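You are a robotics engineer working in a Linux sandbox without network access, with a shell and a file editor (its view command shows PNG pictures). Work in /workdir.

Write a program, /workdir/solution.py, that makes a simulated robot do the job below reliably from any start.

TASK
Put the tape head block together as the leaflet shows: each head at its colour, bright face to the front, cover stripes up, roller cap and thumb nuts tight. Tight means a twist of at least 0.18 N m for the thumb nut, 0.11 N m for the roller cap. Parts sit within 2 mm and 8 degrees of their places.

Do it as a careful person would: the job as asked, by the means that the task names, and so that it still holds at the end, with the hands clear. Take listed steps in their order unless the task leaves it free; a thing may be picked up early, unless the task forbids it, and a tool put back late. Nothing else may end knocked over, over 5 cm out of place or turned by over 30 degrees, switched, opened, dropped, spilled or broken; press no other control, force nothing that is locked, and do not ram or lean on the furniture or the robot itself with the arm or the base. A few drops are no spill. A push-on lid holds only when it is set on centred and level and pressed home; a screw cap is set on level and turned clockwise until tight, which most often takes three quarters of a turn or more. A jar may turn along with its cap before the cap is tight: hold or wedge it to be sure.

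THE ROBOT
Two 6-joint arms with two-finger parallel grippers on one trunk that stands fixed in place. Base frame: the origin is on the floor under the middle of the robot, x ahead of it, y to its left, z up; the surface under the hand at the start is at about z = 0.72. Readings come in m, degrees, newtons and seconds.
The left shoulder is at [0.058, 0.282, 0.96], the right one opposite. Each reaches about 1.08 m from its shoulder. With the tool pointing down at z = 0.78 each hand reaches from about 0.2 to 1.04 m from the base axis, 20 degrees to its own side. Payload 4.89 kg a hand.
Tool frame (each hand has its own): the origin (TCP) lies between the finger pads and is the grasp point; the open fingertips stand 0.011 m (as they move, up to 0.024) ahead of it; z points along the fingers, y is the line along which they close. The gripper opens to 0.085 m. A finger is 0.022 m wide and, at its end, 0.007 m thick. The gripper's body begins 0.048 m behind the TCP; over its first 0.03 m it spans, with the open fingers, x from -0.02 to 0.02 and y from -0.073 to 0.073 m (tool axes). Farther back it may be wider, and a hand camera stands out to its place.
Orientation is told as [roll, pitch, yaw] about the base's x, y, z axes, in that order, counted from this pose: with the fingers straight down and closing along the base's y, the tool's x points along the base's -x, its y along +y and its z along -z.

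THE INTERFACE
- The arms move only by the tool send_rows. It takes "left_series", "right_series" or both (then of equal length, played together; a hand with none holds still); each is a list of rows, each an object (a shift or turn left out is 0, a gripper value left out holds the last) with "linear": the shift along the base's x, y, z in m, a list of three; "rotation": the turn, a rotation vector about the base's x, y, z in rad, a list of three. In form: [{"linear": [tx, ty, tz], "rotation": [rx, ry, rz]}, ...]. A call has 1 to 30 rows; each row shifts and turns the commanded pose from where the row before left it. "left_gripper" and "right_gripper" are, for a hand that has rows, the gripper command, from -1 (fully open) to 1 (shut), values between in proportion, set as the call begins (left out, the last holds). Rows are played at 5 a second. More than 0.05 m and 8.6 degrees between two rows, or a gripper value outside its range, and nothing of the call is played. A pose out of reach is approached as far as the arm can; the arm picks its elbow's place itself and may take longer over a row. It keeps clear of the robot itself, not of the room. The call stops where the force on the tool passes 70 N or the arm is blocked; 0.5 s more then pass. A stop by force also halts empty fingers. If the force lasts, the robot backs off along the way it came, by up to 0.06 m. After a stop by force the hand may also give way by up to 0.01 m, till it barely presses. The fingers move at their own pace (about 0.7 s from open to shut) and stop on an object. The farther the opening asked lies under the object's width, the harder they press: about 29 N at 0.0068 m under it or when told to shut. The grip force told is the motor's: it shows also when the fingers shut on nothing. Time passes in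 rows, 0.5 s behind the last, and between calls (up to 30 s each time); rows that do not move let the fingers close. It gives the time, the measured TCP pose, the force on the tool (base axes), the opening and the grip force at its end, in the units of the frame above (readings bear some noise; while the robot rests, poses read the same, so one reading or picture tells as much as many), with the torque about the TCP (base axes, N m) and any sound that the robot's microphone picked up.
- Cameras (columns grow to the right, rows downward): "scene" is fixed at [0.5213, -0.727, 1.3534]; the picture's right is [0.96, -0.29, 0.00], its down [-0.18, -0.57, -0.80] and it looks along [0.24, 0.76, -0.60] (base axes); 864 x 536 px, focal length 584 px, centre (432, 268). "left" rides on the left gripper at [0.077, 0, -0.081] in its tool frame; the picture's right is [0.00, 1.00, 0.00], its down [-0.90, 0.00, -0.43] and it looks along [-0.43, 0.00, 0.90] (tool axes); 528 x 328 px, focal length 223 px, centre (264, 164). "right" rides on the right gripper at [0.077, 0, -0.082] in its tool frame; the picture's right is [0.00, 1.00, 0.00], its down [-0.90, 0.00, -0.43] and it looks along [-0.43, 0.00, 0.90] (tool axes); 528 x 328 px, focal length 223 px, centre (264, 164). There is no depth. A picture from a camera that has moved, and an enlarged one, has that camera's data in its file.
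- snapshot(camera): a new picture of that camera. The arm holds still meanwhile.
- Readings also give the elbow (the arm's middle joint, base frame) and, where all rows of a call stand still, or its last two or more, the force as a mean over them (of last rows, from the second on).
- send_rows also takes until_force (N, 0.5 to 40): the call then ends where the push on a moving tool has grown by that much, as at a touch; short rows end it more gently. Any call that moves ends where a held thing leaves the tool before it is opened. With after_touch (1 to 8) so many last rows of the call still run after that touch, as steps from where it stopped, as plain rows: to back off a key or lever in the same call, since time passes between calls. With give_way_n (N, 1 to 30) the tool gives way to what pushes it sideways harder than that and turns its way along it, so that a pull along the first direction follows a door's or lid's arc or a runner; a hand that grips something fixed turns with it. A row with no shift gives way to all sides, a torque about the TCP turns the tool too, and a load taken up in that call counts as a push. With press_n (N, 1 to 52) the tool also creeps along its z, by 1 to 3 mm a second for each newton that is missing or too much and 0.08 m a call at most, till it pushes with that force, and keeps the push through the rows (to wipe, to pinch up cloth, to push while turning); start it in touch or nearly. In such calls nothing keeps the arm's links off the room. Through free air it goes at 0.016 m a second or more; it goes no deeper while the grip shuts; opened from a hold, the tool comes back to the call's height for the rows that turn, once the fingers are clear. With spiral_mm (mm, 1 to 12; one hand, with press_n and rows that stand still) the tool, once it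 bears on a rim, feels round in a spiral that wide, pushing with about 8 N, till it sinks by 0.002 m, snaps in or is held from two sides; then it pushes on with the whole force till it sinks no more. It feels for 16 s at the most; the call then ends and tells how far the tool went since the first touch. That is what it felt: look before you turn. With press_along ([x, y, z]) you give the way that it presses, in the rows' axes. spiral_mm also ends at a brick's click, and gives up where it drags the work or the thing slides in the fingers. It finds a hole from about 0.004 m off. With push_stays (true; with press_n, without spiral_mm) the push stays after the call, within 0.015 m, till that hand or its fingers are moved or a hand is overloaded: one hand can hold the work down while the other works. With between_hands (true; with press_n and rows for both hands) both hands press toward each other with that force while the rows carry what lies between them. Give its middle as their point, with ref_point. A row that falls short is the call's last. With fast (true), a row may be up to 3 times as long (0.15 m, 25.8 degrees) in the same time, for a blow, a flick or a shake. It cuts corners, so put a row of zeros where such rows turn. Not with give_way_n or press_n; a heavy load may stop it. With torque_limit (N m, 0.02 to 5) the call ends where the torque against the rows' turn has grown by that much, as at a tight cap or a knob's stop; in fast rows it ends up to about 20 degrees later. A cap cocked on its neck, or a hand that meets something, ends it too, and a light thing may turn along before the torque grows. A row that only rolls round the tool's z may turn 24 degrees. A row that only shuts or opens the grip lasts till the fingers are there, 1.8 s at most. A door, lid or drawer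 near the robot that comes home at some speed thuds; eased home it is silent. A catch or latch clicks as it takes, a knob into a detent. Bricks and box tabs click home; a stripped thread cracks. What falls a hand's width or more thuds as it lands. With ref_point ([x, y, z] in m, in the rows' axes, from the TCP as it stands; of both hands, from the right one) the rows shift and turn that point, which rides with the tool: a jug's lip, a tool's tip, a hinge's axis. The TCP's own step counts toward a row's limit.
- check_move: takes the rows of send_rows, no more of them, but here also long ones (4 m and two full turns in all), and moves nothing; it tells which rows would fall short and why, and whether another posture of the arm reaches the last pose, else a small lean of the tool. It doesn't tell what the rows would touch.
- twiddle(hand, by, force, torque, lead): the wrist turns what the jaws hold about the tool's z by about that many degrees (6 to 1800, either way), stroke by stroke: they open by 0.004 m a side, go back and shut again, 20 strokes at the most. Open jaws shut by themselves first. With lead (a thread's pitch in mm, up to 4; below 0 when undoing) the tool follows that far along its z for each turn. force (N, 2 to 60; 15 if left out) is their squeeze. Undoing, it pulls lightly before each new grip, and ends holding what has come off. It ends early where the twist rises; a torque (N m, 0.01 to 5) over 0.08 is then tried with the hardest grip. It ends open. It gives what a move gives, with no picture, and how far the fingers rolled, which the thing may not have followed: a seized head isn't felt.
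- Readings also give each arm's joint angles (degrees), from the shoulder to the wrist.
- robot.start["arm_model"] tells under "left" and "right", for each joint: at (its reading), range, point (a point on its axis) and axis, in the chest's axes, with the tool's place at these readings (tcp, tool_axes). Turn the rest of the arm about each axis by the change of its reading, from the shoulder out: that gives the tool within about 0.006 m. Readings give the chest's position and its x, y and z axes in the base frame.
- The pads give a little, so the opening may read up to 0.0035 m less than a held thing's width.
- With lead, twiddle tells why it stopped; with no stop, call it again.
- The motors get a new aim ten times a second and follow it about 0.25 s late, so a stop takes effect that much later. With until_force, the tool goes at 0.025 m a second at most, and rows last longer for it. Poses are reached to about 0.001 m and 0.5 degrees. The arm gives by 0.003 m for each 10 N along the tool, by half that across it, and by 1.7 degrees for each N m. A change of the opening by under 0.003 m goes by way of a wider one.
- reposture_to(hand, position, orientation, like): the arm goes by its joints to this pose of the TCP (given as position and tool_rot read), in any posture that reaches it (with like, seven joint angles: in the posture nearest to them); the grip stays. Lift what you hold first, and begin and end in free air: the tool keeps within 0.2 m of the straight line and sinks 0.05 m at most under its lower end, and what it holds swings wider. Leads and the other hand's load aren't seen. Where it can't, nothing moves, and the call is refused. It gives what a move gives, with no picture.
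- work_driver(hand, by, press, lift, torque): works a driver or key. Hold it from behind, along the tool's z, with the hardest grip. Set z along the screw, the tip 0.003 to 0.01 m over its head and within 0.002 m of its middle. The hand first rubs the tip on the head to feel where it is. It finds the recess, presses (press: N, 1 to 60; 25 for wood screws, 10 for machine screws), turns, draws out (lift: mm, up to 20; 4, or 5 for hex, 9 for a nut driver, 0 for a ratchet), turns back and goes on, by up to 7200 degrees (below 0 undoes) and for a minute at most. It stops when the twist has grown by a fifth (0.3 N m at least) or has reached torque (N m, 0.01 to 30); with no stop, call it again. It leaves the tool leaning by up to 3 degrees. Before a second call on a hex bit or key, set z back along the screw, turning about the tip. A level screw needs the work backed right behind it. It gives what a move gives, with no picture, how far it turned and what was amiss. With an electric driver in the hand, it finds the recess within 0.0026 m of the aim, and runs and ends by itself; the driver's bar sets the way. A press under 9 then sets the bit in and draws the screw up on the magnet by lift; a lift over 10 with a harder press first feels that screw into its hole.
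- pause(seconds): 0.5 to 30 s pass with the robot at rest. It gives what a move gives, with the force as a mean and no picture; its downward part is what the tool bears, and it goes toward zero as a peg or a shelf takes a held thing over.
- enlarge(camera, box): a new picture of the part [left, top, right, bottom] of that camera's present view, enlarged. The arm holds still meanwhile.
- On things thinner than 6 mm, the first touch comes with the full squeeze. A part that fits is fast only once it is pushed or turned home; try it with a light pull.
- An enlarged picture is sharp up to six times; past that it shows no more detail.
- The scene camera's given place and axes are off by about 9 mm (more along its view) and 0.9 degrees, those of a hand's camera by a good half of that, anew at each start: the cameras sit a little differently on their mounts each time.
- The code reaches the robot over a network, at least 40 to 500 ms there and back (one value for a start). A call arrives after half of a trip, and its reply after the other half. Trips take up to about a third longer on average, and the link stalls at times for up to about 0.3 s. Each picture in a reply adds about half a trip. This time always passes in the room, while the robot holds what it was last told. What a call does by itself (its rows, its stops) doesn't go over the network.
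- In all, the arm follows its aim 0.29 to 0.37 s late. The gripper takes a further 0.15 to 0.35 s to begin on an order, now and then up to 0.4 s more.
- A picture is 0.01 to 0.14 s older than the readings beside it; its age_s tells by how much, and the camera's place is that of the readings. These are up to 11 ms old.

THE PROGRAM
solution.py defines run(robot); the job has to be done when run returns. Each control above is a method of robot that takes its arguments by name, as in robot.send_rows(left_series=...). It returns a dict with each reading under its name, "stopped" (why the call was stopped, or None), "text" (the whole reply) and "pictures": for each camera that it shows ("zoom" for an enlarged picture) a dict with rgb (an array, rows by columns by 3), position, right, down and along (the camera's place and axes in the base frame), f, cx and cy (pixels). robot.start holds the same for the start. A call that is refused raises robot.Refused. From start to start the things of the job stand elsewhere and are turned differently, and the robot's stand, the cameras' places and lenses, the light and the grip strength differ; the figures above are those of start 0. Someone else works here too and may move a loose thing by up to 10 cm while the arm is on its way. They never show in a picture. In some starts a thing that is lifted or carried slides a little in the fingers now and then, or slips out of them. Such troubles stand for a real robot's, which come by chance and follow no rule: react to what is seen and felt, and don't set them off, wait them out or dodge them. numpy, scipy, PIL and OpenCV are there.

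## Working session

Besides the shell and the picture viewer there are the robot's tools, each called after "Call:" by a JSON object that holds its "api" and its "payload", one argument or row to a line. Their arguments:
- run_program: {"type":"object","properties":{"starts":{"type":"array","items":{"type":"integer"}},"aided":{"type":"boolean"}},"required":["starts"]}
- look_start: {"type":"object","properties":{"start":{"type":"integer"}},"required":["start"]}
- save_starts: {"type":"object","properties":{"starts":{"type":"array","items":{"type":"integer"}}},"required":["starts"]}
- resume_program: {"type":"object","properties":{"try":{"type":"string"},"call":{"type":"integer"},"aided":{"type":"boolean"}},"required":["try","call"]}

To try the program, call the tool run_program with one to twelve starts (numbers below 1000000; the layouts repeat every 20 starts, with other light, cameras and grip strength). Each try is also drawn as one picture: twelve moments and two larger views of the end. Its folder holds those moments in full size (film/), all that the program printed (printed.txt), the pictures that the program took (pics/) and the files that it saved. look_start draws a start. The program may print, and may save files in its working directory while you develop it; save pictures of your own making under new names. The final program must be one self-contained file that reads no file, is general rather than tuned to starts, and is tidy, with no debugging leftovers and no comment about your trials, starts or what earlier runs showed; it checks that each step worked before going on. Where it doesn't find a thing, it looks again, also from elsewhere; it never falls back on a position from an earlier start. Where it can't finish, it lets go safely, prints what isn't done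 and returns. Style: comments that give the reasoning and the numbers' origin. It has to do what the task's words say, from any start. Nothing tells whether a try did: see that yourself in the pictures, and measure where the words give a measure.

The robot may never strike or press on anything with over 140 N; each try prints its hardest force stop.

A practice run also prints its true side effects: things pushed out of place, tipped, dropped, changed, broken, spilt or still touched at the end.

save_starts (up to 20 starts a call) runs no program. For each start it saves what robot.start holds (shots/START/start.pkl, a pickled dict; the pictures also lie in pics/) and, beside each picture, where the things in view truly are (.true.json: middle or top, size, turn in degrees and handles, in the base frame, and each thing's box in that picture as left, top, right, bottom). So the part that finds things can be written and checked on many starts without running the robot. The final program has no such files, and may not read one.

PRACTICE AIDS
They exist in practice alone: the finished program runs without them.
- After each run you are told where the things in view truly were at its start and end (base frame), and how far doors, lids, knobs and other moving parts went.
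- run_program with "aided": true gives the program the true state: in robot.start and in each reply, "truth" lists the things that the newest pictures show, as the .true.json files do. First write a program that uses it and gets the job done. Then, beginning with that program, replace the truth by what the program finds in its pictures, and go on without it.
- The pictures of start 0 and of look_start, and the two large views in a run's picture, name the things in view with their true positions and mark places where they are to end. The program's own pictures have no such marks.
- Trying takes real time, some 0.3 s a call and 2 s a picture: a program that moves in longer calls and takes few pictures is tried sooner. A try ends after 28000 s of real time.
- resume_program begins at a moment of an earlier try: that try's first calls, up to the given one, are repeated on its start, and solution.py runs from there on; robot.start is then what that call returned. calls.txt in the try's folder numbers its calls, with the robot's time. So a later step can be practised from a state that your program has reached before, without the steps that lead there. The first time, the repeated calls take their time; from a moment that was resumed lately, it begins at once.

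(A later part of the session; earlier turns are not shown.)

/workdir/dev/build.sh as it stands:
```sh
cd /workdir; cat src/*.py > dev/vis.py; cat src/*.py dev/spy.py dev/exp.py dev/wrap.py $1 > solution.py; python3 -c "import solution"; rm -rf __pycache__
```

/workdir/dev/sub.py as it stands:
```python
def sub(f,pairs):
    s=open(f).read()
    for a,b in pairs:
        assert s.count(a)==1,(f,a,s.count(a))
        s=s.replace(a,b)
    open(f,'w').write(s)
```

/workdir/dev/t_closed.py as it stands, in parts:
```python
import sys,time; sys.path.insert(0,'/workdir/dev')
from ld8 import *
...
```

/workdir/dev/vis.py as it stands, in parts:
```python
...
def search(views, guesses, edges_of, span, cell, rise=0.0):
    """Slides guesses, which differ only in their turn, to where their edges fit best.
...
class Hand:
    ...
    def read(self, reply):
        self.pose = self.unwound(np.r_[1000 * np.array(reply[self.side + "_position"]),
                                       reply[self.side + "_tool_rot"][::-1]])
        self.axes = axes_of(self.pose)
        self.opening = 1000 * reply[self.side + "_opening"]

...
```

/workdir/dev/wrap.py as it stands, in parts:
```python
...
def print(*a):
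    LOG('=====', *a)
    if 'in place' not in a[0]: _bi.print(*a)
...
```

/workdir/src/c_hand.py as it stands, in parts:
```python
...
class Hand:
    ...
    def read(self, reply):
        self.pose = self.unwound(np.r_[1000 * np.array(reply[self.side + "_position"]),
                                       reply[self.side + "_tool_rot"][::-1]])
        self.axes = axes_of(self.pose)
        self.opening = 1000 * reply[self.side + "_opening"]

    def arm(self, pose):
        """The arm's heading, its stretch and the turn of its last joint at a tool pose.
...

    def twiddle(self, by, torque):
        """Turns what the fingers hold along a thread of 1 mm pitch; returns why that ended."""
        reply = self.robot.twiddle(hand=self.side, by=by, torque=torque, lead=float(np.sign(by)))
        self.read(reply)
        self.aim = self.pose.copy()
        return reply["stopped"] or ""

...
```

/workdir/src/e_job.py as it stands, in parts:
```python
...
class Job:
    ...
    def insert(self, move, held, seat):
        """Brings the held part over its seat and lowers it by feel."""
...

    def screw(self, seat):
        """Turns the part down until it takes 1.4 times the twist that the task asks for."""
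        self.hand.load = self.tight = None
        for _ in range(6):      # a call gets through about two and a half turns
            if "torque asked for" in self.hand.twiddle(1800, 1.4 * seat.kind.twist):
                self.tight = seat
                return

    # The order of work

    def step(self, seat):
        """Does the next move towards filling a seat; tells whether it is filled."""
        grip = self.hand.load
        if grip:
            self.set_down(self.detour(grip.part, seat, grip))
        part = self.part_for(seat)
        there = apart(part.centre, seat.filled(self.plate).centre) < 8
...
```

```bash
cd /workdir && cat > dev/twyaw.py <<'E'
import re,sys,glob
for f in sorted(glob.glob('/workdir/runs/%s/trace.txt'%sys.argv[1])):
    L=open(f).read().split('\n'); o=''; last=None; tot=0
    for l in L:
        m=re.search(r'-> \[[^]]*\] \[(\S+),',l)
        if not m: 
            if 'in place' in l:
                if 'tight' in l: print(f.split('/')[-2],l[6:16],o)
                o=''; tot=0
            continue
        y=float(m[1])
        if "gripper': 1.0" in l: g=y; o+=' grip %.1f'%y; F=re.search(r'w \S+/(\d+)',l)[1]
        elif 'twiddle' in l:
            if not tot: o+=' ->%.1f (%sN) rolled'%(last,F)
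            tot=1; o+=' '+re.search(r'rolled: (\d+)',l)[1]+'/'+re.search(r'strokes: (\d+)',l)[1]
        elif "until_force': 3" in l: o+=' ->%.1f'%y
        last=y
E
python3 dev/twyaw.py '008_*'; grep -h twiddle runs/006_*/trace.txt | sed -E 's/ F \[.*w / w /' | cut -c1-230; for r in 6 7 11 15; do grep -oE "w 2[0-9.]+/[1-9][0-9]" runs/006_start$r/trace.txt | cut -d/ -f2 | sort | uniq -c | sort -rn | head -1; done;  for r in runs/007_*; do grep -oE "w 2[0-9.]+/[1-9][0-9]" $r/trace.txt | cut -d/ -f2 | sort | uniq -c | sort -rn | head -1; done | awk '{printf $2" "}'
```

```text
008_start1 roller cap  grip -15.0 ->15.3 (24N) rolled 1050/7 381/5
008_start1 thumb nut:  grip -0.1 ->29.9 (25N) rolled 1050/7 900/6 226/4
008_start1 thumb nut:  grip -15.0 ->15.1 (25N) rolled 1050/7 900/6 285/4
008_start16 roller cap  grip -15.2 ->14.9 (37N) rolled 1050/7 384/5
008_start16 thumb nut:  grip 0.0 ->29.9 (37N) rolled 1050/7 900/6 210/4
008_start16 thumb nut:  grip 0.1 ->14.9 (36N) rolled 1050/7 900/6 229/4
008_start17 roller cap  grip 0.1 ->30.1 grip -30.2 ->-14.9 (21N) rolled 1050/7 381/5
008_start3 roller cap  grip 0.1 ->30.1 grip -30.2 ->-15.3 (34N) rolled 1050/7 382/5
008_start3 thumb nut:  grip 0.3 ->30.1 (34N) rolled 1050/7 900/6 228/4
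008_start3 thumb nut:  grip 0.3 ->30.0 grip -30.1 ->-15.2 (33N) rolled 1050/7 900/6 202/4
#202 twiddle R  {'by': 1080, 'force': 15, 'torque': 0.154, 'lead': 1.0} -> [682.6  90.3 799. ] [-119.9, -0.8, 0.6] w 38.4/0 t 396.5   ['fingers rolled: 940.0', 'strokes: 6'] {'fingers rolled': 940.0, 'strokes': 6}
#204 twiddle R  {'by': 1080, 'force': 15, 'torque': 0.154, 'lead': 1.0} -> [682.7  90.5 796.7] [-20.0, -0.3, -0.8] w 38.1/0 t 447.0  STOP the twist at the wrist rose to the torque asked for ['fingers rolled: 485.0', 'strokes: 5', 
#206 twiddle R  {'by': 1080, 'force': 15, 'torque': 0.154, 'lead': 1.0} -> [682.7  90.5 796.8] [-24.9, -0.3, -0.7] w 38.1/0 t 460.2  STOP the twist at the wrist rose to the torque asked for ['fingers rolled: 1.0', 'strokes: 2', 's
#306 twiddle R  {'by': 1080, 'force': 15, 'torque': 0.252, 'lead': 1.0} -> [837.1  55.1 817. ] [-129.8, -0.6, -0.7] w 38.0/0 t 684.0   ['fingers rolled: 1040.0', 'strokes: 7'] {'fingers rolled': 1040.0, 'strokes': 7}
#308 twiddle R  {'by': 1080, 'force': 15, 'torque': 0.252, 'lead': 1.0} -> [836.4  54.9 815.2] [-130.1, -0.3, -0.7] w 38.0/0 t 749.2   ['fingers rolled: 900.0', 'strokes: 6'] {'fingers rolled': 900.0, 'strokes': 6}
#310 twiddle R  {'by': 1080, 'force': 15, 'torque': 0.252, 'lead': 1.0} -> [837.3  55.3 814.6] [52.6, 0.8, 1.0] w 38.0/0 t 785.0  STOP the twist at the wrist rose to the torque asked for ['fingers rolled: 227.0', 'strokes: 4', 'st
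#339 twiddle R  {'by': 1080, 'force': 15, 'torque': 0.252, 'lead': 1.0} -> [663.7  25.2 814.7] [-129.5, 0.3, 0.6] w 38.1/0 t 896.7   ['fingers rolled: 1040.0', 'strokes: 7'] {'fingers rolled': 1040.0, 'strokes': 7}
#341 twiddle R  {'by': 1080, 'force': 15, 'torque': 0.252, 'lead': 1.0} -> [663.8  24.6 811.9] [-129.2, 0.1, 0.5] w 37.6/0 t 962.7   ['fingers rolled: 900.0', 'strokes: 6'] {'fingers rolled': 900.0, 'strokes': 6}
#343 twiddle R  {'by': 1080, 'force': 15, 'torque': 0.252, 'lead': 1.0} -> [664.   25.2 811. ] [36.9, -0.5, -0.5] w 38.2/0 t 999.3  STOP the twist at the wrist rose to the torque asked for ['fingers rolled: 228.0', 'strokes: 4', '
#204 twiddle R  {'by': 1080, 'force': 15, 'torque': 0.154, 'lead': 1.0} -> [676.1  89.6 800.3] [-97.6, 0.1, 0.4] w 38.4/0 t 354.2   ['fingers rolled: 1080.0', 'strokes: 7'] {'fingers rolled': 1080.0, 'strokes': 7}
#206 twiddle R  {'by': 1080, 'force': 15, 'torque': 0.154, 'lead': 1.0} -> [676.5  89.6 799.1] [-50.4, -0.2, 0.0] w 38.4/0 t 391.4  STOP the twist at the wrist rose to the torque asked for ['fingers rolled: 327.0', 'strokes: 4', '
#208 twiddle R  {'by': 1080, 'force': 15, 'torque': 0.154, 'lead': 1.0} -> [676.5  89.6 799.2] [-52.0, -0.3, 0.0] w 38.4/0 t 403.6  STOP the twist at the wrist rose to the torque asked for ['fingers rolled: 1.0', 'strokes: 2', 'st
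#310 twiddle R  {'by': 1080, 'force': 15, 'torque': 0.252, 'lead': 1.0} -> [810.3  10.4 797.9] [53.0, -0.1, -0.2] w 0.2/32 t 560.3  STOP the grip shut on nothing ['fingers rolled: 120.0', 'strokes: 2', 'stopped: the grip shut on n
#312 twiddle R  {'by': 1080, 'force': 15, 'torque': 0.252, 'lead': 1.0} -> [810.3  10.4 797.9] [53.0, -0.1, -0.2] w 0.2/32 t 562.5  STOP the jaws are shut, and hold nothing ['fingers rolled: 0.0', 'strokes: 0', 'stopped: the jaws 
#314 twiddle R  {'by': 1080, 'force': 15, 'torque': 0.252, 'lead': 1.0} -> [810.3  10.4 797.9] [53.0, -0.1, -0.2] w 0.2/32 t 564.8  STOP the jaws are shut, and hold nothing ['fingers rolled: 0.0', 'strokes: 0', 'stopped: the jaws 
#338 twiddle R  {'by': 1080, 'force': 15, 'torque': 0.252, 'lead': 1.0} -> [637.2  32.1 795.2] [52.4, -0.1, 0.8] w 0.3/32 t 629.9  STOP the grip shut on nothing ['fingers rolled: 300.0', 'strokes: 3', 'stopped: the grip shut on no
#340 twiddle R  {'by': 1080, 'force': 15, 'torque': 0.252, 'lead': 1.0} -> [637.3  32.1 795.2] [52.4, -0.1, 0.8] w 0.3/32 t 632.2  STOP the jaws are shut, and hold nothing ['fingers rolled: 0.0', 'strokes: 0', 'stopped: the jaws a
#342 twiddle R  {'by': 1080, 'force': 15, 'torque': 0.252, 'lead': 1.0} -> [637.3  32.1 795.2] [52.4, -0.1, 0.8] w 0.3/32 t 634.5  STOP the jaws are shut, and hold nothing ['fingers rolled: 0.0', 'strokes: 0', 'stopped: the jaws a
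#201 twiddle R  {'by': 1080, 'force': 15, 'torque': 0.154, 'lead': 1.0} -> [660.3 115.4 803.4] [-116.2, -1.1, 0.4] w 38.0/0 t 358.7   ['fingers rolled: 930.0', 'strokes: 6'] {'fingers rolled': 930.0, 'strokes': 6}
#203 twiddle R  {'by': 1080, 'force': 15, 'torque': 0.154, 'lead': 1.0} -> [660.3 116.4 802.1] [-52.7, -0.8, -1.2] w 38.0/0 t 409.4  STOP the twist at the wrist rose to the torque asked for ['fingers rolled: 485.0', 'strokes: 5', 
#205 twiddle R  {'by': 1080, 'force': 15, 'torque': 0.154, 'lead': 1.0} -> [660.1 116.7 802.1] [-56.2, -0.8, -1.2] w 38.0/0 t 422.2  STOP the twist at the wrist rose to the torque asked for ['fingers rolled: 1.0', 'strokes: 2', 's
#303 twiddle R  {'by': 1080, 'force': 15, 'torque': 0.252, 'lead': 1.0} -> [809.4  63.  815.7] [-126.6, 0.5, -0.6] w 38.4/0 t 634.4   ['fingers rolled: 1030.0', 'strokes: 7'] {'fingers rolled': 1030.0, 'strokes': 7}
#305 twiddle R  {'by': 1080, 'force': 15, 'torque': 0.252, 'lead': 1.0} -> [809.3  63.5 813. ] [-127.1, 0.8, 0.1] w 38.4/0 t 698.1   ['fingers rolled: 900.0', 'strokes: 6'] {'fingers rolled': 900.0, 'strokes': 6}
#307 twiddle R  {'by': 1080, 'force': 15, 'torque': 0.252, 'lead': 1.0} -> [809.8  63.  812.3] [10.6, -1.0, 0.7] w 39.0/0 t 734.4  STOP the twist at the wrist rose to the torque asked for ['fingers rolled: 253.0', 'strokes: 4', 's
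#331 twiddle R  {'by': 1080, 'force': 15, 'torque': 0.252, 'lead': 1.0} -> [633.6  52.4 816.1] [-125.9, -0.5, -0.2] w 38.2/0 t 829.0   ['fingers rolled: 1030.0', 'strokes: 7'] {'fingers rolled': 1030.0, 'strokes': 7}
#333 twiddle R  {'by': 1080, 'force': 15, 'torque': 0.252, 'lead': 1.0} -> [634.3  52.7 814.6] [-125.6, -0.4, -0.6] w 38.2/0 t 893.2   ['fingers rolled: 900.0', 'strokes: 6'] {'fingers rolled': 900.0, 'strokes': 6}
#335 twiddle R  {'by': 1080, 'force': 15, 'torque': 0.252, 'lead': 1.0} -> [633.6  52.5 813.5] [23.1, 0.8, 0.2] w 38.6/0 t 929.8  STOP the twist at the wrist rose to the torque asked for ['fingers rolled: 253.0', 'strokes: 4', 'st
     57 41
     72 31
      9 25
     80 40
25 34 30 37 31 24 34 39 37 38 
```

```bash
cd /workdir && python3 - <<'E'
import sys; sys.path.insert(0,'/workdir/dev')
from sub import sub
s=open('src/e_job.py').read()
a=s.index('    def screw('); b=s.index('    # The order of work')
s=s[:a]+'''    def screw(self, seat):
        """Turns the part down until it takes well over the twist that the task asks for."""
        hand, least, ample = self.hand, 1.05 * seat.kind.twist, 1.4 * seat.kind.twist
        # On a rim of 26 mm the pads slip at 0.01 N m for each newton of the grip.
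        firm = float(np.clip(0.0093 * hand.grip_force, least, ample))
        hand.load = self.tight = None
        for torque in [firm] * 4 + [least] * 2:     # a call gets through two and a half turns
            if "torque asked for" in hand.twiddle(by=1800, torque=torque):
                self.tight = seat
                break
        if self.tight and torque < ample:           # a weak grip adds all that it has
            hand.twiddle(by=15, torque=ample, force=60)

'''+s[b:]
open('src/e_job.py','w').write(s)
sub('src/c_hand.py',[
('''    def twiddle(self, by, torque):''','''    def twiddle(self, **options):'''),
('''hand=self.side, by=by, torque=torque, lead=float(np.sign(by)))''','''hand=self.side, lead=1.0, **options)'''),
('''        self.opening = 1000 * reply[self.side + "_opening"]
''','''        self.opening = 1000 * reply[self.side + "_opening"]
        self.grip_force = reply[self.side + "_grip_force"]
''')])
E
sh dev/build.sh
```

```text
(no output)
```

Call:
{"api": "run_program", "payload": {
  "starts": [100,102,104,105,106,108,110,111,114,115,118,119]
}}

```text
start 100: the program ran to its end; ended at 1343 s after 436 calls; force stops 0; side effects: none; picture: runs/011_start100/film.png
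truly, at the start (base frame, m): head plate middle [0.742, 0.045, 0.758], turned 13.0 degrees; erase head middle [0.802, 0.275, 0.743], turned -93.0 degrees; record head middle [0.81, 0.415, 0.743], turned -93.0 degrees; playback head middle [0.806, 0.345, 0.743], turned -93.0 degrees; guide roller middle [0.735, 0.419, 0.741], turned -93.0 degrees; spacer pillar middle [0.765, -0.118, 0.736], turned 37.0 degrees; guide roller middle [0.731, 0.354, 0.741], turned -93.0 degrees; spacer pillar middle [0.933, -0.148, 0.736], turned -91.0 degrees; pinch roller middle [0.727, 0.281, 0.739], turned -93.0 degrees; head cover middle [0.833, -0.296, 0.744], turned -105.0 degrees; thumb nut middle [0.721, -0.206, 0.737], turned 135.0 degrees; thumb nut middle [0.716, -0.296, 0.737], turned -105.0 degrees; roller cap middle [0.756, -0.348, 0.737], turned -105.0 degrees; head parts board middle [0.779, -0.282, 0.731], turned -105.0 degrees; head parts board middle [0.766, 0.347, 0.725], turned -93.0 degrees; yellow jack plug middle [0.908, 0.389, 0.727], turned 180.0 degrees
truly, at the end (base frame, m): head plate middle [0.742, 0.044, 0.758], turned 13.0 degrees; erase head middle [0.693, 0.051, 0.761], turned 14.0 degrees; record head middle [0.738, 0.061, 0.761], turned 13.0 degrees; playback head middle [0.782, 0.072, 0.761], turned 13.0 degrees; guide roller middle [0.871, 0.052, 0.762], turned -123.0 degrees; spacer pillar middle [0.652, 0.042, 0.764], turned 44.0 degrees; guide roller middle [0.622, -0.007, 0.762], turned -94.0 degrees; spacer pillar middle [0.824, 0.082, 0.764], turned -79.0 degrees; pinch roller middle [0.808, 0.015, 0.76], turned -154.0 degrees; head cover middle [0.738, 0.062, 0.782], turned -167.0 degrees; thumb nut middle [0.652, 0.041, 0.792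], turned 133.0 degrees; thumb nut middle [0.823, 0.082, 0.792], turned -93.0 degrees; roller cap middle [0.808, 0.015, 0.777], turned -80.0 degrees; head parts board middle [0.766, 0.347, 0.725], turned -93.0 degrees
The tape head block is complete.

start 102: the program ran to its end; ended at 1323 s after 481 calls; force stops 0; side effects: none; picture: runs/011_start102/film.png
truly, at the start (base frame, m): head plate middle [0.689, 0.131, 0.758], turned -90.0 degrees; erase head middle [0.804, 0.395, 0.743], turned 100.0 degrees; record head middle [0.821, 0.523, 0.743], turned -91.0 degrees; playback head middle [0.82, 0.453, 0.743], turned -91.0 degrees; guide roller middle [0.745, 0.524, 0.741], turned -91.0 degrees; spacer pillar middle [0.78, -0.313, 0.736], turned -116.0 degrees; guide roller middle [0.745, 0.459, 0.741], turned -91.0 degrees; spacer pillar middle [0.916, -0.056, 0.736], turned -55.0 degrees; pinch roller middle [0.744, 0.386, 0.739], turned -91.0 degrees; head cover middle [0.827, -0.166, 0.744], turned -92.0 degrees; thumb nut middle [0.696, -0.128, 0.737], turned -128.0 degrees; thumb nut middle [0.697, -0.208, 0.737], turned 74.0 degrees; roller cap middle [0.764, -0.233, 0.737], turned -92.0 degrees; head parts board middle [0.78, 0.453, 0.725], turned -91.0 degrees; head parts board middle [0.771, -0.164, 0.731], turned -92.0 degrees; yellow jack plug middle [0.908, 0.489, 0.727], turned 180.0 degrees
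truly, at the end (base frame, m): head plate middle [0.689, 0.131, 0.758], turned -90.0 degrees; erase head middle [0.708, 0.177, 0.761], turned -90.0 degrees; record head middle [0.708, 0.131, 0.761], turned -90.0 degrees; playback head middle [0.707, 0.085, 0.761], turned -90.0 degrees; guide roller middle [0.668, 0.003, 0.762], turned -120.0 degrees; guide roller middle [0.667, 0.259, 0.762], turned -106.0 degrees; spacer pillar middle [0.707, 0.219, 0.764], turned -60.0 degrees; pinch roller middle [0.646, 0.073, 0.76], turned -120.0 degrees; head cover middle [0.708, 0.132, 0.782], turned -90.0 degrees; thumb nut middle [0.707, 0.219, 0.792], turned -118.0 degrees; thumb nut middle [0.707, 0.043, 0.792], turned 61.0 degrees; roller cap middle [0.646, 0.073, 0.777], turned -53.0 degrees; head parts board middle [0.78, 0.453, 0.725], turned -91.0 degrees
erase head: the part has slipped out of the fingers
playback head: the part has slipped out of the fingers
spacer pillar: the part has shifted in the fingers
The tape head block is complete.

start 104: the program ran to its end; ended at 1099 s after 377 calls; force stops 0; side effects: none; picture: runs/011_start104/film.png
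truly, at the start (base frame, m): head plate middle [0.769, 0.084, 0.758], turned 140.0 degrees; erase head middle [0.866, 0.339, 0.743], turned -89.0 degrees; record head middle [0.864, 0.479, 0.743], turned -89.0 degrees; playback head middle [0.865, 0.409, 0.743], turned -89.0 degrees; guide roller middle [0.799, 0.465, 0.741], turned -123.0 degrees; spacer pillar middle [0.945, -0.196, 0.736], turned -133.0 degrees; guide roller middle [0.79, 0.413, 0.741], turned -89.0 degrees; spacer pillar middle [0.724, -0.316, 0.736], turned 65.0 degrees; pinch roller middle [0.791, 0.34, 0.739], turned -89.0 degrees; head cover middle [0.894, -0.21, 0.744], turned -90.0 degrees; thumb nut middle [0.786, -0.184, 0.737], turned -47.0 degrees; thumb nut middle [0.78, -0.24, 0.737], turned -90.0 degrees; roller cap middle [0.833, -0.28, 0.737], turned -90.0 degrees; head parts board middle [0.838, -0.21, 0.731], turned -90.0 degrees; head parts board middle [0.825, 0.409, 0.725], turned -89.0 degrees
truly, at the end (base frame, m): head plate middle [0.768, 0.084, 0.758], turned 140.0 degrees; erase head middle [0.792, 0.04, 0.761], turned 140.0 degrees; record head middle [0.757, 0.07, 0.761], turned 141.0 degrees; playback head middle [0.722, 0.1, 0.761], turned 140.0 degrees; guide roller middle [0.685, 0.183, 0.762], turned -167.0 degrees; spacer pillar middle [0.825, 0.014, 0.764], turned -145.0 degrees; guide roller middle [0.881, 0.019, 0.762], turned -119.0 degrees; spacer pillar middle [0.69, 0.127, 0.764], turned 66.0 degrees; pinch roller middle [0.752, 0.154, 0.76], turned -59.0 degrees; head cover middle [0.757, 0.07, 0.782], turned 140.0 degrees; thumb nut middle [0.824, 0.014, 0.792], turned -79.0 degrees; thumb nut middle [0.689, 0.127, 0.792], turned -92.0 degrees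; roller cap middle [0.751, 0.154, 0.777], turned -51.0 degrees
The tape head block is complete.

start 105: the program ran to its end; ended at 1433 s after 541 calls; force stops 0; side effects: none; picture: runs/011_start105/film.png
truly, at the start (base frame, m): head plate middle [0.766, -0.112, 0.758], turned 11.0 degrees; erase head middle [0.91, 0.164, 0.743], turned -96.0 degrees; record head middle [0.91, 0.306, 0.743], turned 85.0 degrees; playback head middle [0.909, 0.246, 0.743], turned 176.0 degrees; guide roller middle [0.864, 0.323, 0.741], turned -161.0 degrees; spacer pillar middle [1.008, -0.413, 0.736], turned -147.0 degrees; guide roller middle [0.843, 0.246, 0.741], turned -96.0 degrees; spacer pillar middle [0.841, -0.503, 0.728], turned -3.0 degrees; pinch roller middle [0.836, 0.173, 0.739], turned -96.0 degrees; head cover middle [0.925, -0.363, 0.744], turned -90.0 degrees; thumb nut middle [0.811, -0.303, 0.737], turned 150.0 degrees; thumb nut middle [0.814, -0.409, 0.737], turned -94.0 degrees; roller cap middle [0.863, -0.432, 0.737], turned -90.0 degrees; head parts board middle [0.877, 0.237, 0.725], turned -96.0 degrees
truly, at the end (base frame, m): head plate middle [0.766, -0.112, 0.758], turned 11.0 degrees; erase head middle [0.718, -0.103, 0.761], turned 11.0 degrees; record head middle [0.763, -0.095, 0.761], turned 11.0 degrees; playback head middle [0.808, -0.086, 0.761], turned 10.0 degrees; guide roller middle [0.896, -0.111, 0.762], turned 169.0 degrees; spacer pillar middle [0.85, -0.078, 0.764], turned -121.0 degrees; guide roller middle [0.644, -0.157, 0.762], turned -96.0 degrees; spacer pillar middle [0.676, -0.11, 0.764], turned 140.0 degrees; pinch roller middle [0.831, -0.144, 0.76], turned -60.0 degrees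; head cover middle [0.764, -0.094, 0.782], turned 11.0 degrees; thumb nut middle [0.676, -0.111, 0.792], turned 149.0 degrees; thumb nut middle [0.849, -0.078, 0.792], turned -90.0 degrees; roller cap middle [0.831, -0.144, 0.777], turned -58.0 degrees
pinch roller: the part has shifted in the fingers
pinch roller: the part stays 3 mm above its seat
The tape head block is complete.

start 106: the program ran to its end; ended at 1071 s after 396 calls; force stops 0; side effects: none; picture: runs/011_start106/film.png
truly, at the start (base frame, m): head plate middle [0.727, 0.041, 0.758], turned 173.0 degrees; erase head middle [0.754, 0.203, 0.743], turned -54.0 degrees; record head middle [0.755, 0.339, 0.743], turned -118.0 degrees; playback head middle [0.771, 0.287, 0.743], turned -94.0 degrees; guide roller middle [0.7, 0.362, 0.741], turned -94.0 degrees; spacer pillar middle [0.629, -0.1, 0.736], turned 61.0 degrees; guide roller middle [0.696, 0.297, 0.741], turned -94.0 degrees; spacer pillar middle [0.645, -0.431, 0.736], turned -60.0 degrees; pinch roller middle [0.691, 0.224, 0.739], turned -94.0 degrees; head cover middle [0.794, -0.31, 0.744], turned -90.0 degrees; thumb nut middle [0.661, -0.265, 0.737], turned 74.0 degrees; thumb nut middle [0.68, -0.34, 0.737], turned -90.0 degrees; roller cap middle [0.733, -0.38, 0.737], turned -90.0 degrees; head parts board middle [0.738, -0.31, 0.731], turned -90.0 degrees; head parts board middle [0.731, 0.29, 0.725], turned -94.0 degrees; yellow jack plug middle [0.858, 0.339, 0.727], turned 180.0 degrees
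truly, at the end (base frame, m): head plate middle [0.727, 0.04, 0.758], turned 173.0 degrees; erase head middle [0.771, 0.017, 0.761], turned 173.0 degrees; record head middle [0.725, 0.022, 0.761], turned 173.0 degrees; playback head middle [0.679, 0.029, 0.761], turned 173.0 degrees; guide roller middle [0.603, 0.078, 0.762], turned -113.0 degrees; spacer pillar middle [0.811, 0.012, 0.764], turned 60.0 degrees; guide roller middle [0.856, 0.047, 0.762], turned -109.0 degrees; spacer pillar middle [0.637, 0.034, 0.764], turned -5.0 degrees; pinch roller middle [0.675, 0.09, 0.76], turned -167.0 degrees; head cover middle [0.724, 0.023, 0.782], turned -8.0 degrees; thumb nut middle [0.812, 0.012, 0.792], turned 53.0 degrees; thumb nut middle [0.637, 0.033, 0.792], turned -84.0 degrees; roller cap middle [0.674, 0.09, 0.777], turned -43.0 degrees; head parts board middle [0.738, -0.31, 0.731], turned -90.0 degrees; head parts board middle [0.731, 0.29, 0.725], turned -94.0 degrees
The tape head block is complete.

start 108: the program ran to its end; ended at 1751 s after 862 calls; force stops 0; side effects: none; picture: runs/011_start108/film.png
truly, at the start (base frame, m): head plate middle [0.758, -0.04, 0.758], turned -139.0 degrees; erase head middle [0.926, 0.173, 0.743], turned -163.0 degrees; record head middle [0.897, 0.324, 0.743], turned -136.0 degrees; playback head middle [0.92, 0.259, 0.743], turned -85.0 degrees; guide roller middle [0.84, 0.322, 0.741], turned -85.0 degrees; spacer pillar middle [0.99, -0.038, 0.736], turned -143.0 degrees; guide roller middle [0.845, 0.258, 0.741], turned -85.0 degrees; spacer pillar middle [0.81, -0.473, 0.736], turned -60.0 degrees; pinch roller middle [0.851, 0.185, 0.739], turned -85.0 degrees; head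 cover middle [0.929, -0.357, 0.744], turned -94.0 degrees; thumb nut middle [0.819, -0.308, 0.737], turned -94.0 degrees; thumb nut middle [0.813, -0.378, 0.737], turned -94.0 degrees; roller cap middle [0.861, -0.412, 0.737], turned -99.0 degrees; head parts board middle [0.874, -0.352, 0.731], turned -94.0 degrees
truly, at the end (base frame, m): head plate middle [0.758, -0.04, 0.758], turned -139.0 degrees; erase head middle [0.804, -0.023, 0.761], turned -139.0 degrees; record head middle [0.769, -0.053, 0.761], turned -139.0 degrees; playback head middle [0.734, -0.083, 0.761], turned -139.0 degrees; guide roller middle [0.647, -0.106, 0.762], turned -115.0 degrees; spacer pillar middle [0.837, 0.004, 0.764], turned -143.0 degrees; guide roller middle [0.841, 0.06, 0.762], turned -123.0 degrees; spacer pillar middle [0.702, -0.111, 0.764], turned -34.0 degrees; pinch roller middle [0.686, -0.045, 0.76], turned -115.0 degrees; head cover middle [0.771, -0.054, 0.782], turned 41.0 degrees; thumb nut middle [0.819, -0.308, 0.737], turned -94.0 degrees; thumb nut middle [0.813, -0.378, 0.737], turned -94.0 degrees; roller cap middle [0.686, -0.045, 0.777], turned -84.0 degrees
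roller cap: the part is no longer where it was
spacer pillar: the part is no longer where it was
head cover: the plate's labels do not show clearly
head cover: the plate's labels do not show clearly
head cover: the plate's labels do not show clearly
head cover: the plate's labels do not show clearly
head cover: the plate's labels do not show clearly
head cover: the plate's labels do not show clearly
head cover: the plate's labels do not show clearly
head cover: the plate's labels do not show clearly
head cover: the plate's labels do not show clearly
head cover: the plate's labels do not show clearly
head cover: the plate's labels do not show clearly
head cover: the plate's labels do not show clearly
head cover: the plate's labels do not show clearly
Stopped: the head cover does not go into its seat.
Not done: head cover, thumb nut, thumb nut

start 110: the program ran to its end; ended at 1283 s after 542 calls; force stops 0; side effects: none; picture: runs/011_start110/film.png
truly, at the start (base frame, m): head plate middle [0.752, 0.078, 0.758], turned -20.0 degrees; erase head middle [0.809, 0.288, 0.743], turned -97.0 degrees; record head middle [0.827, 0.427, 0.743], turned -97.0 degrees; playback head middle [0.818, 0.358, 0.743], turned -97.0 degrees; guide roller middle [0.747, 0.417, 0.741], turned -70.0 degrees; spacer pillar middle [0.944, -0.032, 0.736], turned 73.0 degrees; guide roller middle [0.744, 0.372, 0.741], turned -97.0 degrees; spacer pillar middle [0.639, -0.195, 0.736], turned -164.0 degrees; pinch roller middle [0.733, 0.283, 0.739], turned -128.0 degrees; head cover middle [0.835, -0.256, 0.744], turned -101.0 degrees; thumb nut middle [0.731, -0.194, 0.737], turned -101.0 degrees; thumb nut middle [0.717, -0.263, 0.737], turned -101.0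 degrees; roller cap middle [0.761, -0.312, 0.737], turned -101.0 degrees; head parts board middle [0.78, -0.245, 0.731], turned -101.0 degrees; head parts board middle [0.778, 0.363, 0.725], turned -97.0 degrees
truly, at the end (base frame, m): head plate middle [0.752, 0.078, 0.758], turned -20.0 degrees; erase head middle [0.714, 0.112, 0.761], turned -19.0 degrees; record head middle [0.758, 0.096, 0.761], turned -19.0 degrees; playback head middle [0.801, 0.079, 0.761], turned -20.0 degrees; guide roller middle [0.865, 0.014, 0.762], turned -99.0 degrees; spacer pillar middle [0.675, 0.125, 0.764], turned 97.0 degrees; guide roller middle [0.624, 0.101, 0.762], turned -157.0 degrees; spacer pillar middle [0.84, 0.065, 0.764], turned -134.0 degrees; pinch roller middle [0.792, 0.018, 0.76], turned -83.0 degrees; head cover middle [0.758, 0.096, 0.782], turned 160.0 degrees; thumb nut middle [0.675, 0.125, 0.792], turned -114.0 degrees; thumb nut middle [0.84, 0.066, 0.792], turned -91.0 degrees; roller cap middle [0.792, 0.018, 0.777], turned -75.0 degrees; head parts board middle [0.778, 0.363, 0.725], turned -97.0 degrees
playback head: the part is no longer where it was
thumb nut: the plate's labels do not show clearly
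The tape head block is complete.

start 111: the program ran to its end; ended at 1122 s after 404 calls; force stops 0; side effects: none; picture: runs/011_start111/film.png
truly, at the start (base frame, m): head plate middle [0.759, -0.126, 0.758], turned -178.0 degrees; erase head middle [0.817, 0.196, 0.743], turned -92.0 degrees; record head middle [0.823, 0.336, 0.743], turned -92.0 degrees; playback head middle [0.827, 0.254, 0.743], turned 50.0 degrees; guide roller middle [0.748, 0.339, 0.741], turned -92.0 degrees; spacer pillar middle [0.658, -0.322, 0.736], turned -29.0 degrees; guide roller middle [0.745, 0.274, 0.741], turned -92.0 degrees; spacer pillar middle [0.702, -0.255, 0.746], turned 124.0 degrees; pinch roller middle [0.748, 0.186, 0.739], turned -147.0 degrees; head cover middle [0.834, -0.368, 0.744], turned -93.0 degrees; thumb nut middle [0.724, -0.34, 0.737], turned 169.0 degrees; thumb nut middle [0.718, -0.392, 0.737], turned -93.0 degrees; roller cap middle [0.769, -0.434, 0.737], turned -93.0 degrees; head parts board middle [0.778, -0.365, 0.731], turned -93.0 degrees; head parts board middle [0.78, 0.268, 0.725], turned -92.0 degrees
truly, at the end (base frame, m): head plate middle [0.759, -0.126, 0.758], turned -178.0 degrees; erase head middle [0.805, -0.142, 0.761], turned -178.0 degrees; record head middle [0.76, -0.143, 0.761], turned -178.0 degrees; playback head middle [0.713, -0.146, 0.761], turned -178.0 degrees; guide roller middle [0.631, -0.108, 0.762], turned -122.0 degrees; spacer pillar middle [0.671, -0.147, 0.764], turned -13.0 degrees; guide roller middle [0.886, -0.099, 0.762], turned -136.0 degrees; spacer pillar middle [0.848, -0.141, 0.764], turned 140.0 degrees; pinch roller middle [0.699, -0.085, 0.76], turned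 166.0 degrees; head cover middle [0.76, -0.143, 0.782], turned 2.0 degrees; thumb nut middle [0.847, -0.141, 0.792], turned 157.0 degrees; thumb nut middle [0.672, -0.147, 0.792], turned -81.0 degrees; roller cap middle [0.7, -0.085, 0.777], turned -61.0 degrees; head parts board middle [0.778, -0.365, 0.731], turned -93.0 degrees
The tape head block is complete.

start 114: the program ran to its end; ended at 1620 s after 861 calls; force stops 0; side effects: none; picture: runs/011_start114/film.png
truly, at the start (base frame, m): head plate middle [0.743, 0.104, 0.758], turned -160.0 degrees; erase head middle [0.878, 0.32, 0.743], turned -90.0 degrees; record head middle [0.86, 0.443, 0.743], turned -49.0 degrees; playback head middle [0.878, 0.39, 0.743], turned -90.0 degrees; guide roller middle [0.803, 0.46, 0.741], turned -90.0 degrees; spacer pillar middle [0.948, 0.023, 0.736], turned -3.0 degrees; guide roller middle [0.784, 0.412, 0.741], turned 49.0 degrees; spacer pillar middle [0.696, -0.219, 0.736], turned -66.0 degrees; pinch roller middle [0.803, 0.322, 0.739], turned -90.0 degrees; head cover middle [0.884, -0.201, 0.744], turned -80.0 degrees; thumb nut middle [0.765, -0.181, 0.737], turned -80.0 degrees; thumb nut middle [0.777, -0.25, 0.737], turned -80.0 degrees; roller cap middle [0.818, -0.293, 0.737], turned 144.0 degrees; head parts board middle [0.829, -0.21, 0.731], turned -80.0 degrees
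truly, at the end (base frame, m): head plate middle [0.741, 0.108, 0.758], turned -158.0 degrees; erase head middle [0.791, 0.108, 0.761], turned -158.0 degrees; record head middle [0.748, 0.091, 0.761], turned -159.0 degrees; playback head middle [0.706, 0.074, 0.761], turned -158.0 degrees; guide roller middle [0.627, -0.164, 0.731], turned -46.0 degrees; spacer pillar middle [0.948, 0.023, 0.736], turned -3.0 degrees; guide roller middle [0.852, 0.176, 0.762], turned -180.0 degrees; spacer pillar middle [0.696, -0.219, 0.736], turned -66.0 degrees; pinch roller middle [0.803, 0.322, 0.739], turned -90.0 degrees; head cover middle [0.884, -0.201, 0.744], turned -80.0 degrees; thumb nut middle [0.765, -0.181, 0.737], turned -80.0 degrees; thumb nut middle [0.777, -0.25, 0.737], turned -80.0 degrees; roller cap middle [0.818, -0.293, 0.737], turned 144.0 degrees
erase head: the part stays 4 mm above its seat
erase head: the part has shifted in the fingers
erase head: the part has shifted in the fingers
erase head: the part has shifted in the fingers
erase head: the fingers met something on the way down
record head: the part has slipped out of the fingers
record head: the fingers met something on the way down
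record head: the fingers met something on the way down
record head: the part has slipped out of the fingers
record head: the fingers met something on the way down
playback head: the part has shifted in the fingers
guide roller: the fingers met something on the way down
guide roller: the part has shifted in the fingers
guide roller: the fingers met something on the way down
guide roller: the part has shifted in the fingers
guide roller: the part has slipped out of the fingers
guide roller: the part has slipped out of the fingers
guide roller: the part has slipped out of the fingers
guide roller: the part has shifted in the fingers
guide roller: the fingers met something on the way down
Stopped: the guide roller does not go into its seat.
Not done: guide roller, guide roller, pinch roller, roller cap, spacer pillar, spacer pillar, head cover, thumb nut, thumb nut

start 115: the program ran to its end; ended at 1194 s after 421 calls; force stops 0; side effects: none; picture: runs/011_start115/film.png
truly, at the start (base frame, m): head plate middle [0.747, 0.058, 0.758], turned -170.0 degrees; erase head middle [0.768, 0.215, 0.743], turned -88.0 degrees; record head middle [0.767, 0.373, 0.743], turned -89.0 degrees; playback head middle [0.766, 0.285, 0.743], turned -88.0 degrees; guide roller middle [0.688, 0.351, 0.741], turned -88.0 degrees; spacer pillar middle [0.853, -0.287, 0.736], turned 127.0 degrees; guide roller middle [0.69, 0.287, 0.741], turned -88.0 degrees; spacer pillar middle [0.636, -0.089, 0.736], turned 4.0 degrees; pinch roller middle [0.693, 0.214, 0.739], turned -88.0 degrees; head cover middle [0.779, -0.316, 0.744], turned -99.0 degrees; thumb nut middle [0.672, -0.259, 0.737], turned -99.0 degrees; thumb nut middle [0.661, -0.329, 0.737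], turned -99.0 degrees; roller cap middle [0.703, -0.358, 0.737], turned 121.0 degrees; head parts board middle [0.723, -0.308, 0.731], turned -99.0 degrees; head parts board middle [0.725, 0.283, 0.725], turned -88.0 degrees; yellow jack plug middle [0.858, 0.339, 0.727], turned 180.0 degrees
truly, at the end (base frame, m): head plate middle [0.747, 0.058, 0.758], turned -170.0 degrees; erase head middle [0.796, 0.049, 0.761], turned -170.0 degrees; record head middle [0.75, 0.04, 0.761], turned -170.0 degrees; playback head middle [0.705, 0.032, 0.761], turned -170.0 degrees; guide roller middle [0.617, 0.058, 0.762], turned -102.0 degrees; spacer pillar middle [0.663, 0.025, 0.764], turned 157.0 degrees; guide roller middle [0.869, 0.102, 0.762], turned -88.0 degrees; spacer pillar middle [0.837, 0.055, 0.764], turned 19.0 degrees; pinch roller middle [0.682, 0.09, 0.76], turned -147.0 degrees; head cover middle [0.751, 0.04, 0.782], turned -170.0 degrees; thumb nut middle [0.837, 0.056, 0.792], turned -83.0 degrees; thumb nut middle [0.663, 0.025, 0.792], turned -95.0 degrees; roller cap middle [0.682, 0.09, 0.777], turned 159.0 degrees; head parts board middle [0.723, -0.308, 0.731], turned -99.0 degrees; head parts board middle [0.725, 0.283, 0.725], turned -88.0 degrees
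erase head: the part has shifted in the fingers
The tape head block is complete.

start 118: the program ran to its end; ended at 1327 s after 459 calls; force stops 0; side effects: none; picture: runs/011_start118/film.png
truly, at the start (base frame, m): head plate middle [0.756, 0.003, 0.758], turned -170.0 degrees; erase head middle [0.915, 0.164, 0.743], turned -98.0 degrees; record head middle [0.926, 0.315, 0.743], turned 108.0 degrees; playback head middle [0.924, 0.234, 0.743], turned -98.0 degrees; guide roller middle [0.881, 0.324, 0.741], turned -146.0 degrees; spacer pillar middle [1.004, -0.061, 0.736], turned 157.0 degrees; guide roller middle [0.85, 0.249, 0.741], turned -98.0 degrees; spacer pillar middle [0.995, -0.151, 0.736], turned -37.0 degrees; pinch roller middle [0.84, 0.177, 0.739], turned -98.0 degrees; head cover middle [0.938, -0.37, 0.744], turned -97.0 degrees; thumb nut middle [0.812, -0.328, 0.737], turned -107.0 degrees; thumb nut middle [0.821, -0.386, 0.737], turned -97.0 degrees; roller cap middle [0.869, -0.432, 0.737], turned -97.0 degrees; head parts board middle [0.882, -0.363, 0.731], turned -97.0 degrees; head parts board middle [0.884, 0.239, 0.725], turned -98.0 degrees
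truly, at the end (base frame, m): head plate middle [0.756, 0.003, 0.758], turned -170.0 degrees; erase head middle [0.805, -0.007, 0.761], turned -170.0 degrees; record head middle [0.759, -0.015, 0.761], turned -170.0 degrees; playback head middle [0.714, -0.023, 0.761], turned -170.0 degrees; guide roller middle [0.626, 0.002, 0.762], turned -163.0 degrees; spacer pillar middle [0.846, 0.001, 0.764], turned 158.0 degrees; guide roller middle [0.878, 0.047, 0.762], turned -102.0 degrees; spacer pillar middle [0.672, -0.03, 0.764], turned -31.0 degrees; pinch roller middle [0.691, 0.035, 0.76], turned -143.0 degrees; head cover middle [0.759, -0.015, 0.782], turned -170.0 degrees; thumb nut middle [0.846, 0.001, 0.792], turned -126.0 degrees; thumb nut middle [0.672, -0.03, 0.792], turned -98.0 degrees; roller cap middle [0.691, 0.035, 0.777], turned -41.0 degrees
guide roller: the part has slipped out of the fingers
spacer pillar: the part has shifted in the fingers
The tape head block is complete.

start 119: the program ran to its end; ended at 1126 s after 449 calls; force stops 0; side effects: none; picture: runs/011_start119/film.png
truly, at the start (base frame, m): head plate middle [0.73, 0.104, 0.758], turned -170.0 degrees; erase head middle [0.875, 0.313, 0.743], turned 54.0 degrees; record head middle [0.875, 0.452, 0.743], turned -153.0 degrees; playback head middle [0.884, 0.393, 0.743], turned -90.0 degrees; guide roller middle [0.809, 0.464, 0.741], turned -90.0 degrees; spacer pillar middle [0.721, -0.297, 0.736], turned -101.0 degrees; guide roller middle [0.793, 0.398, 0.741], turned 31.0 degrees; spacer pillar middle [0.956, -0.073, 0.736], turned -84.0 degrees; pinch roller middle [0.809, 0.326, 0.739], turned -90.0 degrees; head cover middle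 [0.896, -0.215, 0.744], turned -91.0 degrees; thumb nut middle [0.782, -0.174, 0.737], turned -91.0 degrees; thumb nut middle [0.782, -0.244, 0.737], turned -91.0 degrees; roller cap middle [0.834, -0.284, 0.737], turned -91.0 degrees; head parts board middle [0.84, -0.214, 0.731], turned -91.0 degrees; head parts board middle [0.844, 0.393, 0.725], turned -90.0 degrees
truly, at the end (base frame, m): head plate middle [0.73, 0.104, 0.758], turned -170.0 degrees; erase head middle [0.778, 0.093, 0.761], turned -170.0 degrees; record head middle [0.734, 0.086, 0.761], turned -170.0 degrees; playback head middle [0.689, 0.077, 0.761], turned -170.0 degrees; guide roller middle [0.6, 0.103, 0.762], turned -148.0 degrees; spacer pillar middle [0.646, 0.07, 0.764], turned -71.0 degrees; guide roller middle [0.853, 0.148, 0.762], turned 16.0 degrees; spacer pillar middle [0.821, 0.102, 0.764], turned -69.0 degrees; pinch roller middle [0.666, 0.136, 0.76], turned -151.0 degrees; head cover middle [0.733, 0.086, 0.782], turned -170.0 degrees; thumb nut middle [0.82, 0.101, 0.792], turned -107.0 degrees; thumb nut middle [0.647, 0.07, 0.792], turned -108.0 degrees; roller cap middle [0.666, 0.136, 0.777], turned -65.0 degrees
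guide roller: the part is no longer where it was
The tape head block is complete.
```

```bash
cd /workdir; grep -h "> calibrate" runs/011_*/trace.txt | cut -c1-140; grep -E "^=====|^  > (identify|near|in_fingers|feel|measure)" runs/011_start114/trace.txt | sed -E 's/ +/ /g' | cut -c1-150 | sed -n 8,110p
```

```text
  > calibrate plate [742.2  44.8 748. ] yaw 13.0  q0.97 [ 0.65 -2.04  0.48 -0.12  0.56  0.05  0.27]
  > calibrate plate [741.8  44.4 748. ] yaw 12.9  q0.97 [ 3.39  2.37 11.91  0.24 -0.2   0.01 -0.21]
  > calibrate plate [689.5 131.1 748. ] yaw -89.9  q0.90 [-1.3   0.77  2.42  0.02 -0.01  0.01  0.21]
  > calibrate plate [689.5 131.  748. ] yaw -89.9  q0.99 [ 6.17 -0.13 -8.97 -0.01  0.45 -0.7  -0.07]
  > calibrate plate [768.4  84.3 748. ] yaw 140.0  q1.00 [ 2.    1.47 -0.65  0.43 -0.24 -0.44 -0.06]
  > calibrate plate [768.5  84.4 748. ] yaw 140.0  q1.00 [ 1.3   2.   -1.64  0.22  0.3   0.02 -0.02]
  > calibrate plate [ 766.5 -112.4  748. ] yaw 10.5  q0.99 [-2.52  3.18  2.01  0.66 -0.48 -0.12  0.11]
  > calibrate plate [ 766.3 -112.1  748. ] yaw 10.6  q0.96 [-3.76  3.26  3.17  0.6  -0.22  0.37  0.08]
  > calibrate plate [727.   41.1 748. ] yaw 173.0  q1.00 [ 0.08 -0.68  5.02  0.34  0.16 -0.34 -0.09]
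  > calibrate plate [726.9  41.1 748. ] yaw 173.0  q0.99 [-0.91 -2.38  5.69  0.2   0.59  0.77 -0.17]
  > calibrate plate [757.4 -40.1 748. ] yaw -139.4  q0.94 [ 4.46 -6.51 10.9  -0.47  0.34 -0.13 -0.18]
  > calibrate plate [757.4 -39.9 748. ] yaw -139.5  q0.96 [ 5.17 -6.38 10.05 -0.46  0.19 -0.03  0.1 ]
  > calibrate plate [751.4  78.8 748. ] yaw -19.8  q0.99 [-1.85 -0.75 -1.99 -0.   -0.38  0.19  0.07]
  > calibrate plate [751.8  78.6 748. ] yaw -19.7  q0.99 [ -3.52   0.54 -10.72  -0.5   -0.16   0.14  -0.03]
  > calibrate plate [ 759.1 -125.5  748. ] yaw -178.1  q0.96 [-5.63  4.9  -6.01  0.26  0.08 -0.09  0.09]
  > calibrate plate [ 759.  -125.8  748. ] yaw -178.1  q0.95 [ 5.24  3.64 -3.18 -0.24 -0.35  0.03  0.09]
  > calibrate plate [742.7 104.9 748. ] yaw -159.8  q0.96 [-3.63  0.58  9.57 -0.72  0.02 -0.14 -0.05]
  > calibrate plate [743.  104.8 748. ] yaw -160.0  q0.98 [-3.84  0.31  8.69 -0.77  0.    0.1   0.29]
  > calibrate plate [747.3  57.5 748. ] yaw -170.2  q0.99 [ -2.55  -3.34 -10.21   0.27  -0.08  -0.14   0.17]
  > calibrate plate [747.2  58.  748. ] yaw -169.9  q0.97 [ 0.58  3.68 13.84 -0.03 -0.76  0.41 -0.07]
  > calibrate plate [756.2   3.4 748. ] yaw -169.7  q0.97 [-2.88  1.05  2.6  -0.15 -0.22 -0.31  0.2 ]
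  > calibrate plate [755.8   2.9 748. ] yaw -169.7  q0.97 [ 1.61  4.13 -2.25 -0.04 -0.26 -0.2  -0.09]
  > calibrate plate [730.4 103.6 748. ] yaw -170.0  q0.98 [ -5.71  -0.96 -10.9   -0.5   -0.38  -0.2   -0.21]
  > calibrate plate [730.4 103.6 748. ] yaw -170.0  q0.98 [-1.79  2.25 -5.9  -0.36 -0.17 -0.35 -0.23]
 > identify playback head at [878. 326. 746.] -> erase head [882.5 326.8 739.5] yaw -89.3 tilt 0 q0.83
 > identify playback head at [879. 395. 746.] -> playback head [882.8 396.7 738.7] yaw -90.1 tilt 0 q0.91
 > identify playback head at [862. 447. 746.] -> record head [864.4 449.5 740.5] yaw -49.6 tilt 0 q0.86
 > identify guide roller at [786. 416. 746.] -> guide roller [788.6 418.6 736.1] yaw 0.1 tilt 0 q0.85
 > identify guide roller at [805. 463. 746.] -> guide roller [807.4 466.8 736. ] yaw 0.2 tilt 0 q0.92
 > near [-0.46 -2.84 0. ] yaw -0.9 q0.98
 > feel 5 False 0.7
 > in_fingers [ 0.82 2.79 22.35] q0.59
 > feel 10 False -0.8
 > measure_plate plate [746.7 110. 748. ] yaw -160.0 q0.81
 > in_fingers [ 0.87 3.72 22.35] q0.86
 > feel 4 True 7.1
===== erase head: the part stays 4 mm above its seat
 > feel 3 True 13.3
 > identify erase head at [580. -90. 733.] -> erase head [580.5 -79.5 728.7] yaw -118.2 tilt 0 q0.90
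 > near [ 1.56 -5.87 0. ] yaw -0.8 q0.96
 > feel 5 False -1.8
 > in_fingers [-0.77 1.91 19.98] q0.56
 > feel 10 False -0.9
 > measure_plate plate [746.5 110.1 748. ] yaw -160.0 q0.80
 > in_fingers [-0.74 3.37 19.98] q0.86
===== erase head: the part has shifted in the fingers
 > feel 3 True 6.5
 > identify erase head at [580. -90. 733.] -> erase head [580.1 -80.4 729.2] yaw -118.1 tilt 0 q0.95
 > near [ 1.12 -5.43 0. ] yaw -0.4 q0.96
 > feel 5 False 1.9
 > in_fingers [-0.82 1.88 23.25] q0.59
 > feel 10 False -0.1
 > measure_plate plate [746.7 110. 748. ] yaw -160.0 q0.86
 > in_fingers [-0.78 3.58 23.24] q0.93
===== erase head: the part has shifted in the fingers
 > feel 3 True 10.2
 > identify erase head at [580. -90. 733.] -> erase head [583.2 -82. 728.6] yaw -117.9 tilt 0 q0.95
 > near [ 1.67 -5.58 0. ] yaw -0.5 q0.96
 > feel 5 False 0.3
 > in_fingers [ 1.14 2.17 21.8 ] q0.61
 > feel 10 False 0.3
 > measure_plate plate [746.6 110.1 748. ] yaw -160.0 q0.80
 > in_fingers [ 0.95 3.58 21.79] q0.88
===== erase head: the part has shifted in the fingers
 > feel 3 True 8.2
 > identify erase head at [580. -90. 733.] -> erase head [578. -80.6 729.5] yaw -117.5 tilt 0 q0.96
 > near [ 1.13 -5.27 0. ] yaw -0.6 q0.94
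 > feel 5 True 18.8
===== erase head: the fingers met something on the way down
 > identify erase head at [796. 109. 761.] -> erase head [797.3 110.2 739.1] yaw -69.7 tilt 90 q0.85
 > identify erase head at [571. -88. 746.] -> erase head [573.8 -87.3 732.9] yaw -117.8 tilt 0 q0.95
 > near [-0.03 -0.02 0. ] yaw 0.2 q0.97
 > feel 5 False 0.0
 > in_fingers [-0.52 0.69 21.6 ] q0.85
 > feel 10 False -1.0
 > measure_plate plate [743. 105. 748.] yaw -160.0 q0.95
 > in_fingers [-0.39 0.79 21.6 ] q0.89
 > feel 4 True 10.2
 > identify erase head at [792. 104. 761.] -> erase head [792.6 105. 761.7] yaw -159.3 tilt 0 q0.91
 > measure_plate plate [743.1 105. 748. ] yaw -160.0 q0.95
===== erase head: in place
 > near [-4.6 -1.44 0. ] yaw -1.7 q0.71
 > feel 5 False -0.3
 > in_fingers [ 2. 2.32 21.2 ] q0.57
 > feel 10 False -0.3
===== record head: the part has slipped out of the fingers
 > identify record head at [749. 88. 761.] -> erase head [753.4 94.8 744.5] yaw 20.3 tilt 90 q0.84
 > identify record head at [850. 420. 746.] -> record head [852.4 422.7 736.5] yaw -25.4 tilt 90 q0.84
 > near [ 0.32 -5. 0. ] yaw -1.7 q0.90
 > feel 5 True 2.9
===== record head: the fingers met something on the way down
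 > identify record head at [749. 88. 761.] -> erase head [753.9 94.4 737.8] yaw 110.2 tilt 90 q0.88
 > identify record head at [849. 422. 746.] -> record head [852.2 423. 737.1] yaw -26.0 tilt 90 q0.83
 > near [ 0.77 -4.57 0. ] yaw 1.2 q0.85
 > feel 5 False 1.2
 > in_fingers [-0.65 1.17 20.6 ] q0.49
 > feel 10 False 0.2
 > feel 3 True 12.2
 > identify record head at [580. -90. 731.] -> record head [583. -80.4 726.6] yaw 109.3 tilt 90 q0.90
 > near [-6.01 -7.32 0. ] yaw 2.0 q0.81
 > feel 5 True 2.5
===== record head: the fingers met something on the way down
 > identify record head at [749. 88. 761.] -> erase head [749.1 88.1 742.2] yaw -69.8 tilt 90 q0.81
 > identify record head at [576. -87. 746.] -> record head [578.4 -86.9 730.7] yaw -70.8 tilt 90 q0.94
 > near [ 0.56 -0.27 0. ] yaw -0.2 q0.99
 > feel 5 False 0.7
 > in_fingers [ 0.36 0.01 14.24] q0.90
 > feel 10 False -0.2
 > feel 3 True 14.4
 > identify record head at [640. -90. 731.] -> record head [644.2 -91.1 731.1] yaw -85.9 tilt 90 q0.89
 > near [-0.31 -0.51 0. ] yaw 0.0 q0.97
 > feel 5 False -1.1
 > in_fingers [ 0.42 0.18 17.95] q0.82
 > feel 10 False 0.6
===== record head: the part has slipped out of the fingers
 > identify record head at [749. 88. 761.] -> erase head [749.1 88. 742.4] yaw -69.9 tilt 90 q0.80
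 > identify record head at [640. -53. 746.] -> record head [643.2 -51.6 731.8] yaw -100.4 tilt 90 q0.84
 > near [ 0.12 -0.03 0. ] yaw 0.5 q0.95
 > feel 5 False 1.1
 > in_fingers [-0.39 0.57 14. ] q0.94
 > feel 10 False -0.8
 > feel 3 True 13.2
 > identify record head at [580. -90. 732.] -> record head [580.3 -89. 731.6] yaw -160.4 tilt 90 q0.85
 > near [-0.39 -0.47 0. ] yaw 1.0 q0.97
 > feel 5 False 0.5
 > in_fingers [-2.13 0.72 19.5 ] q0.86
 > feel 10 False -0.2
```

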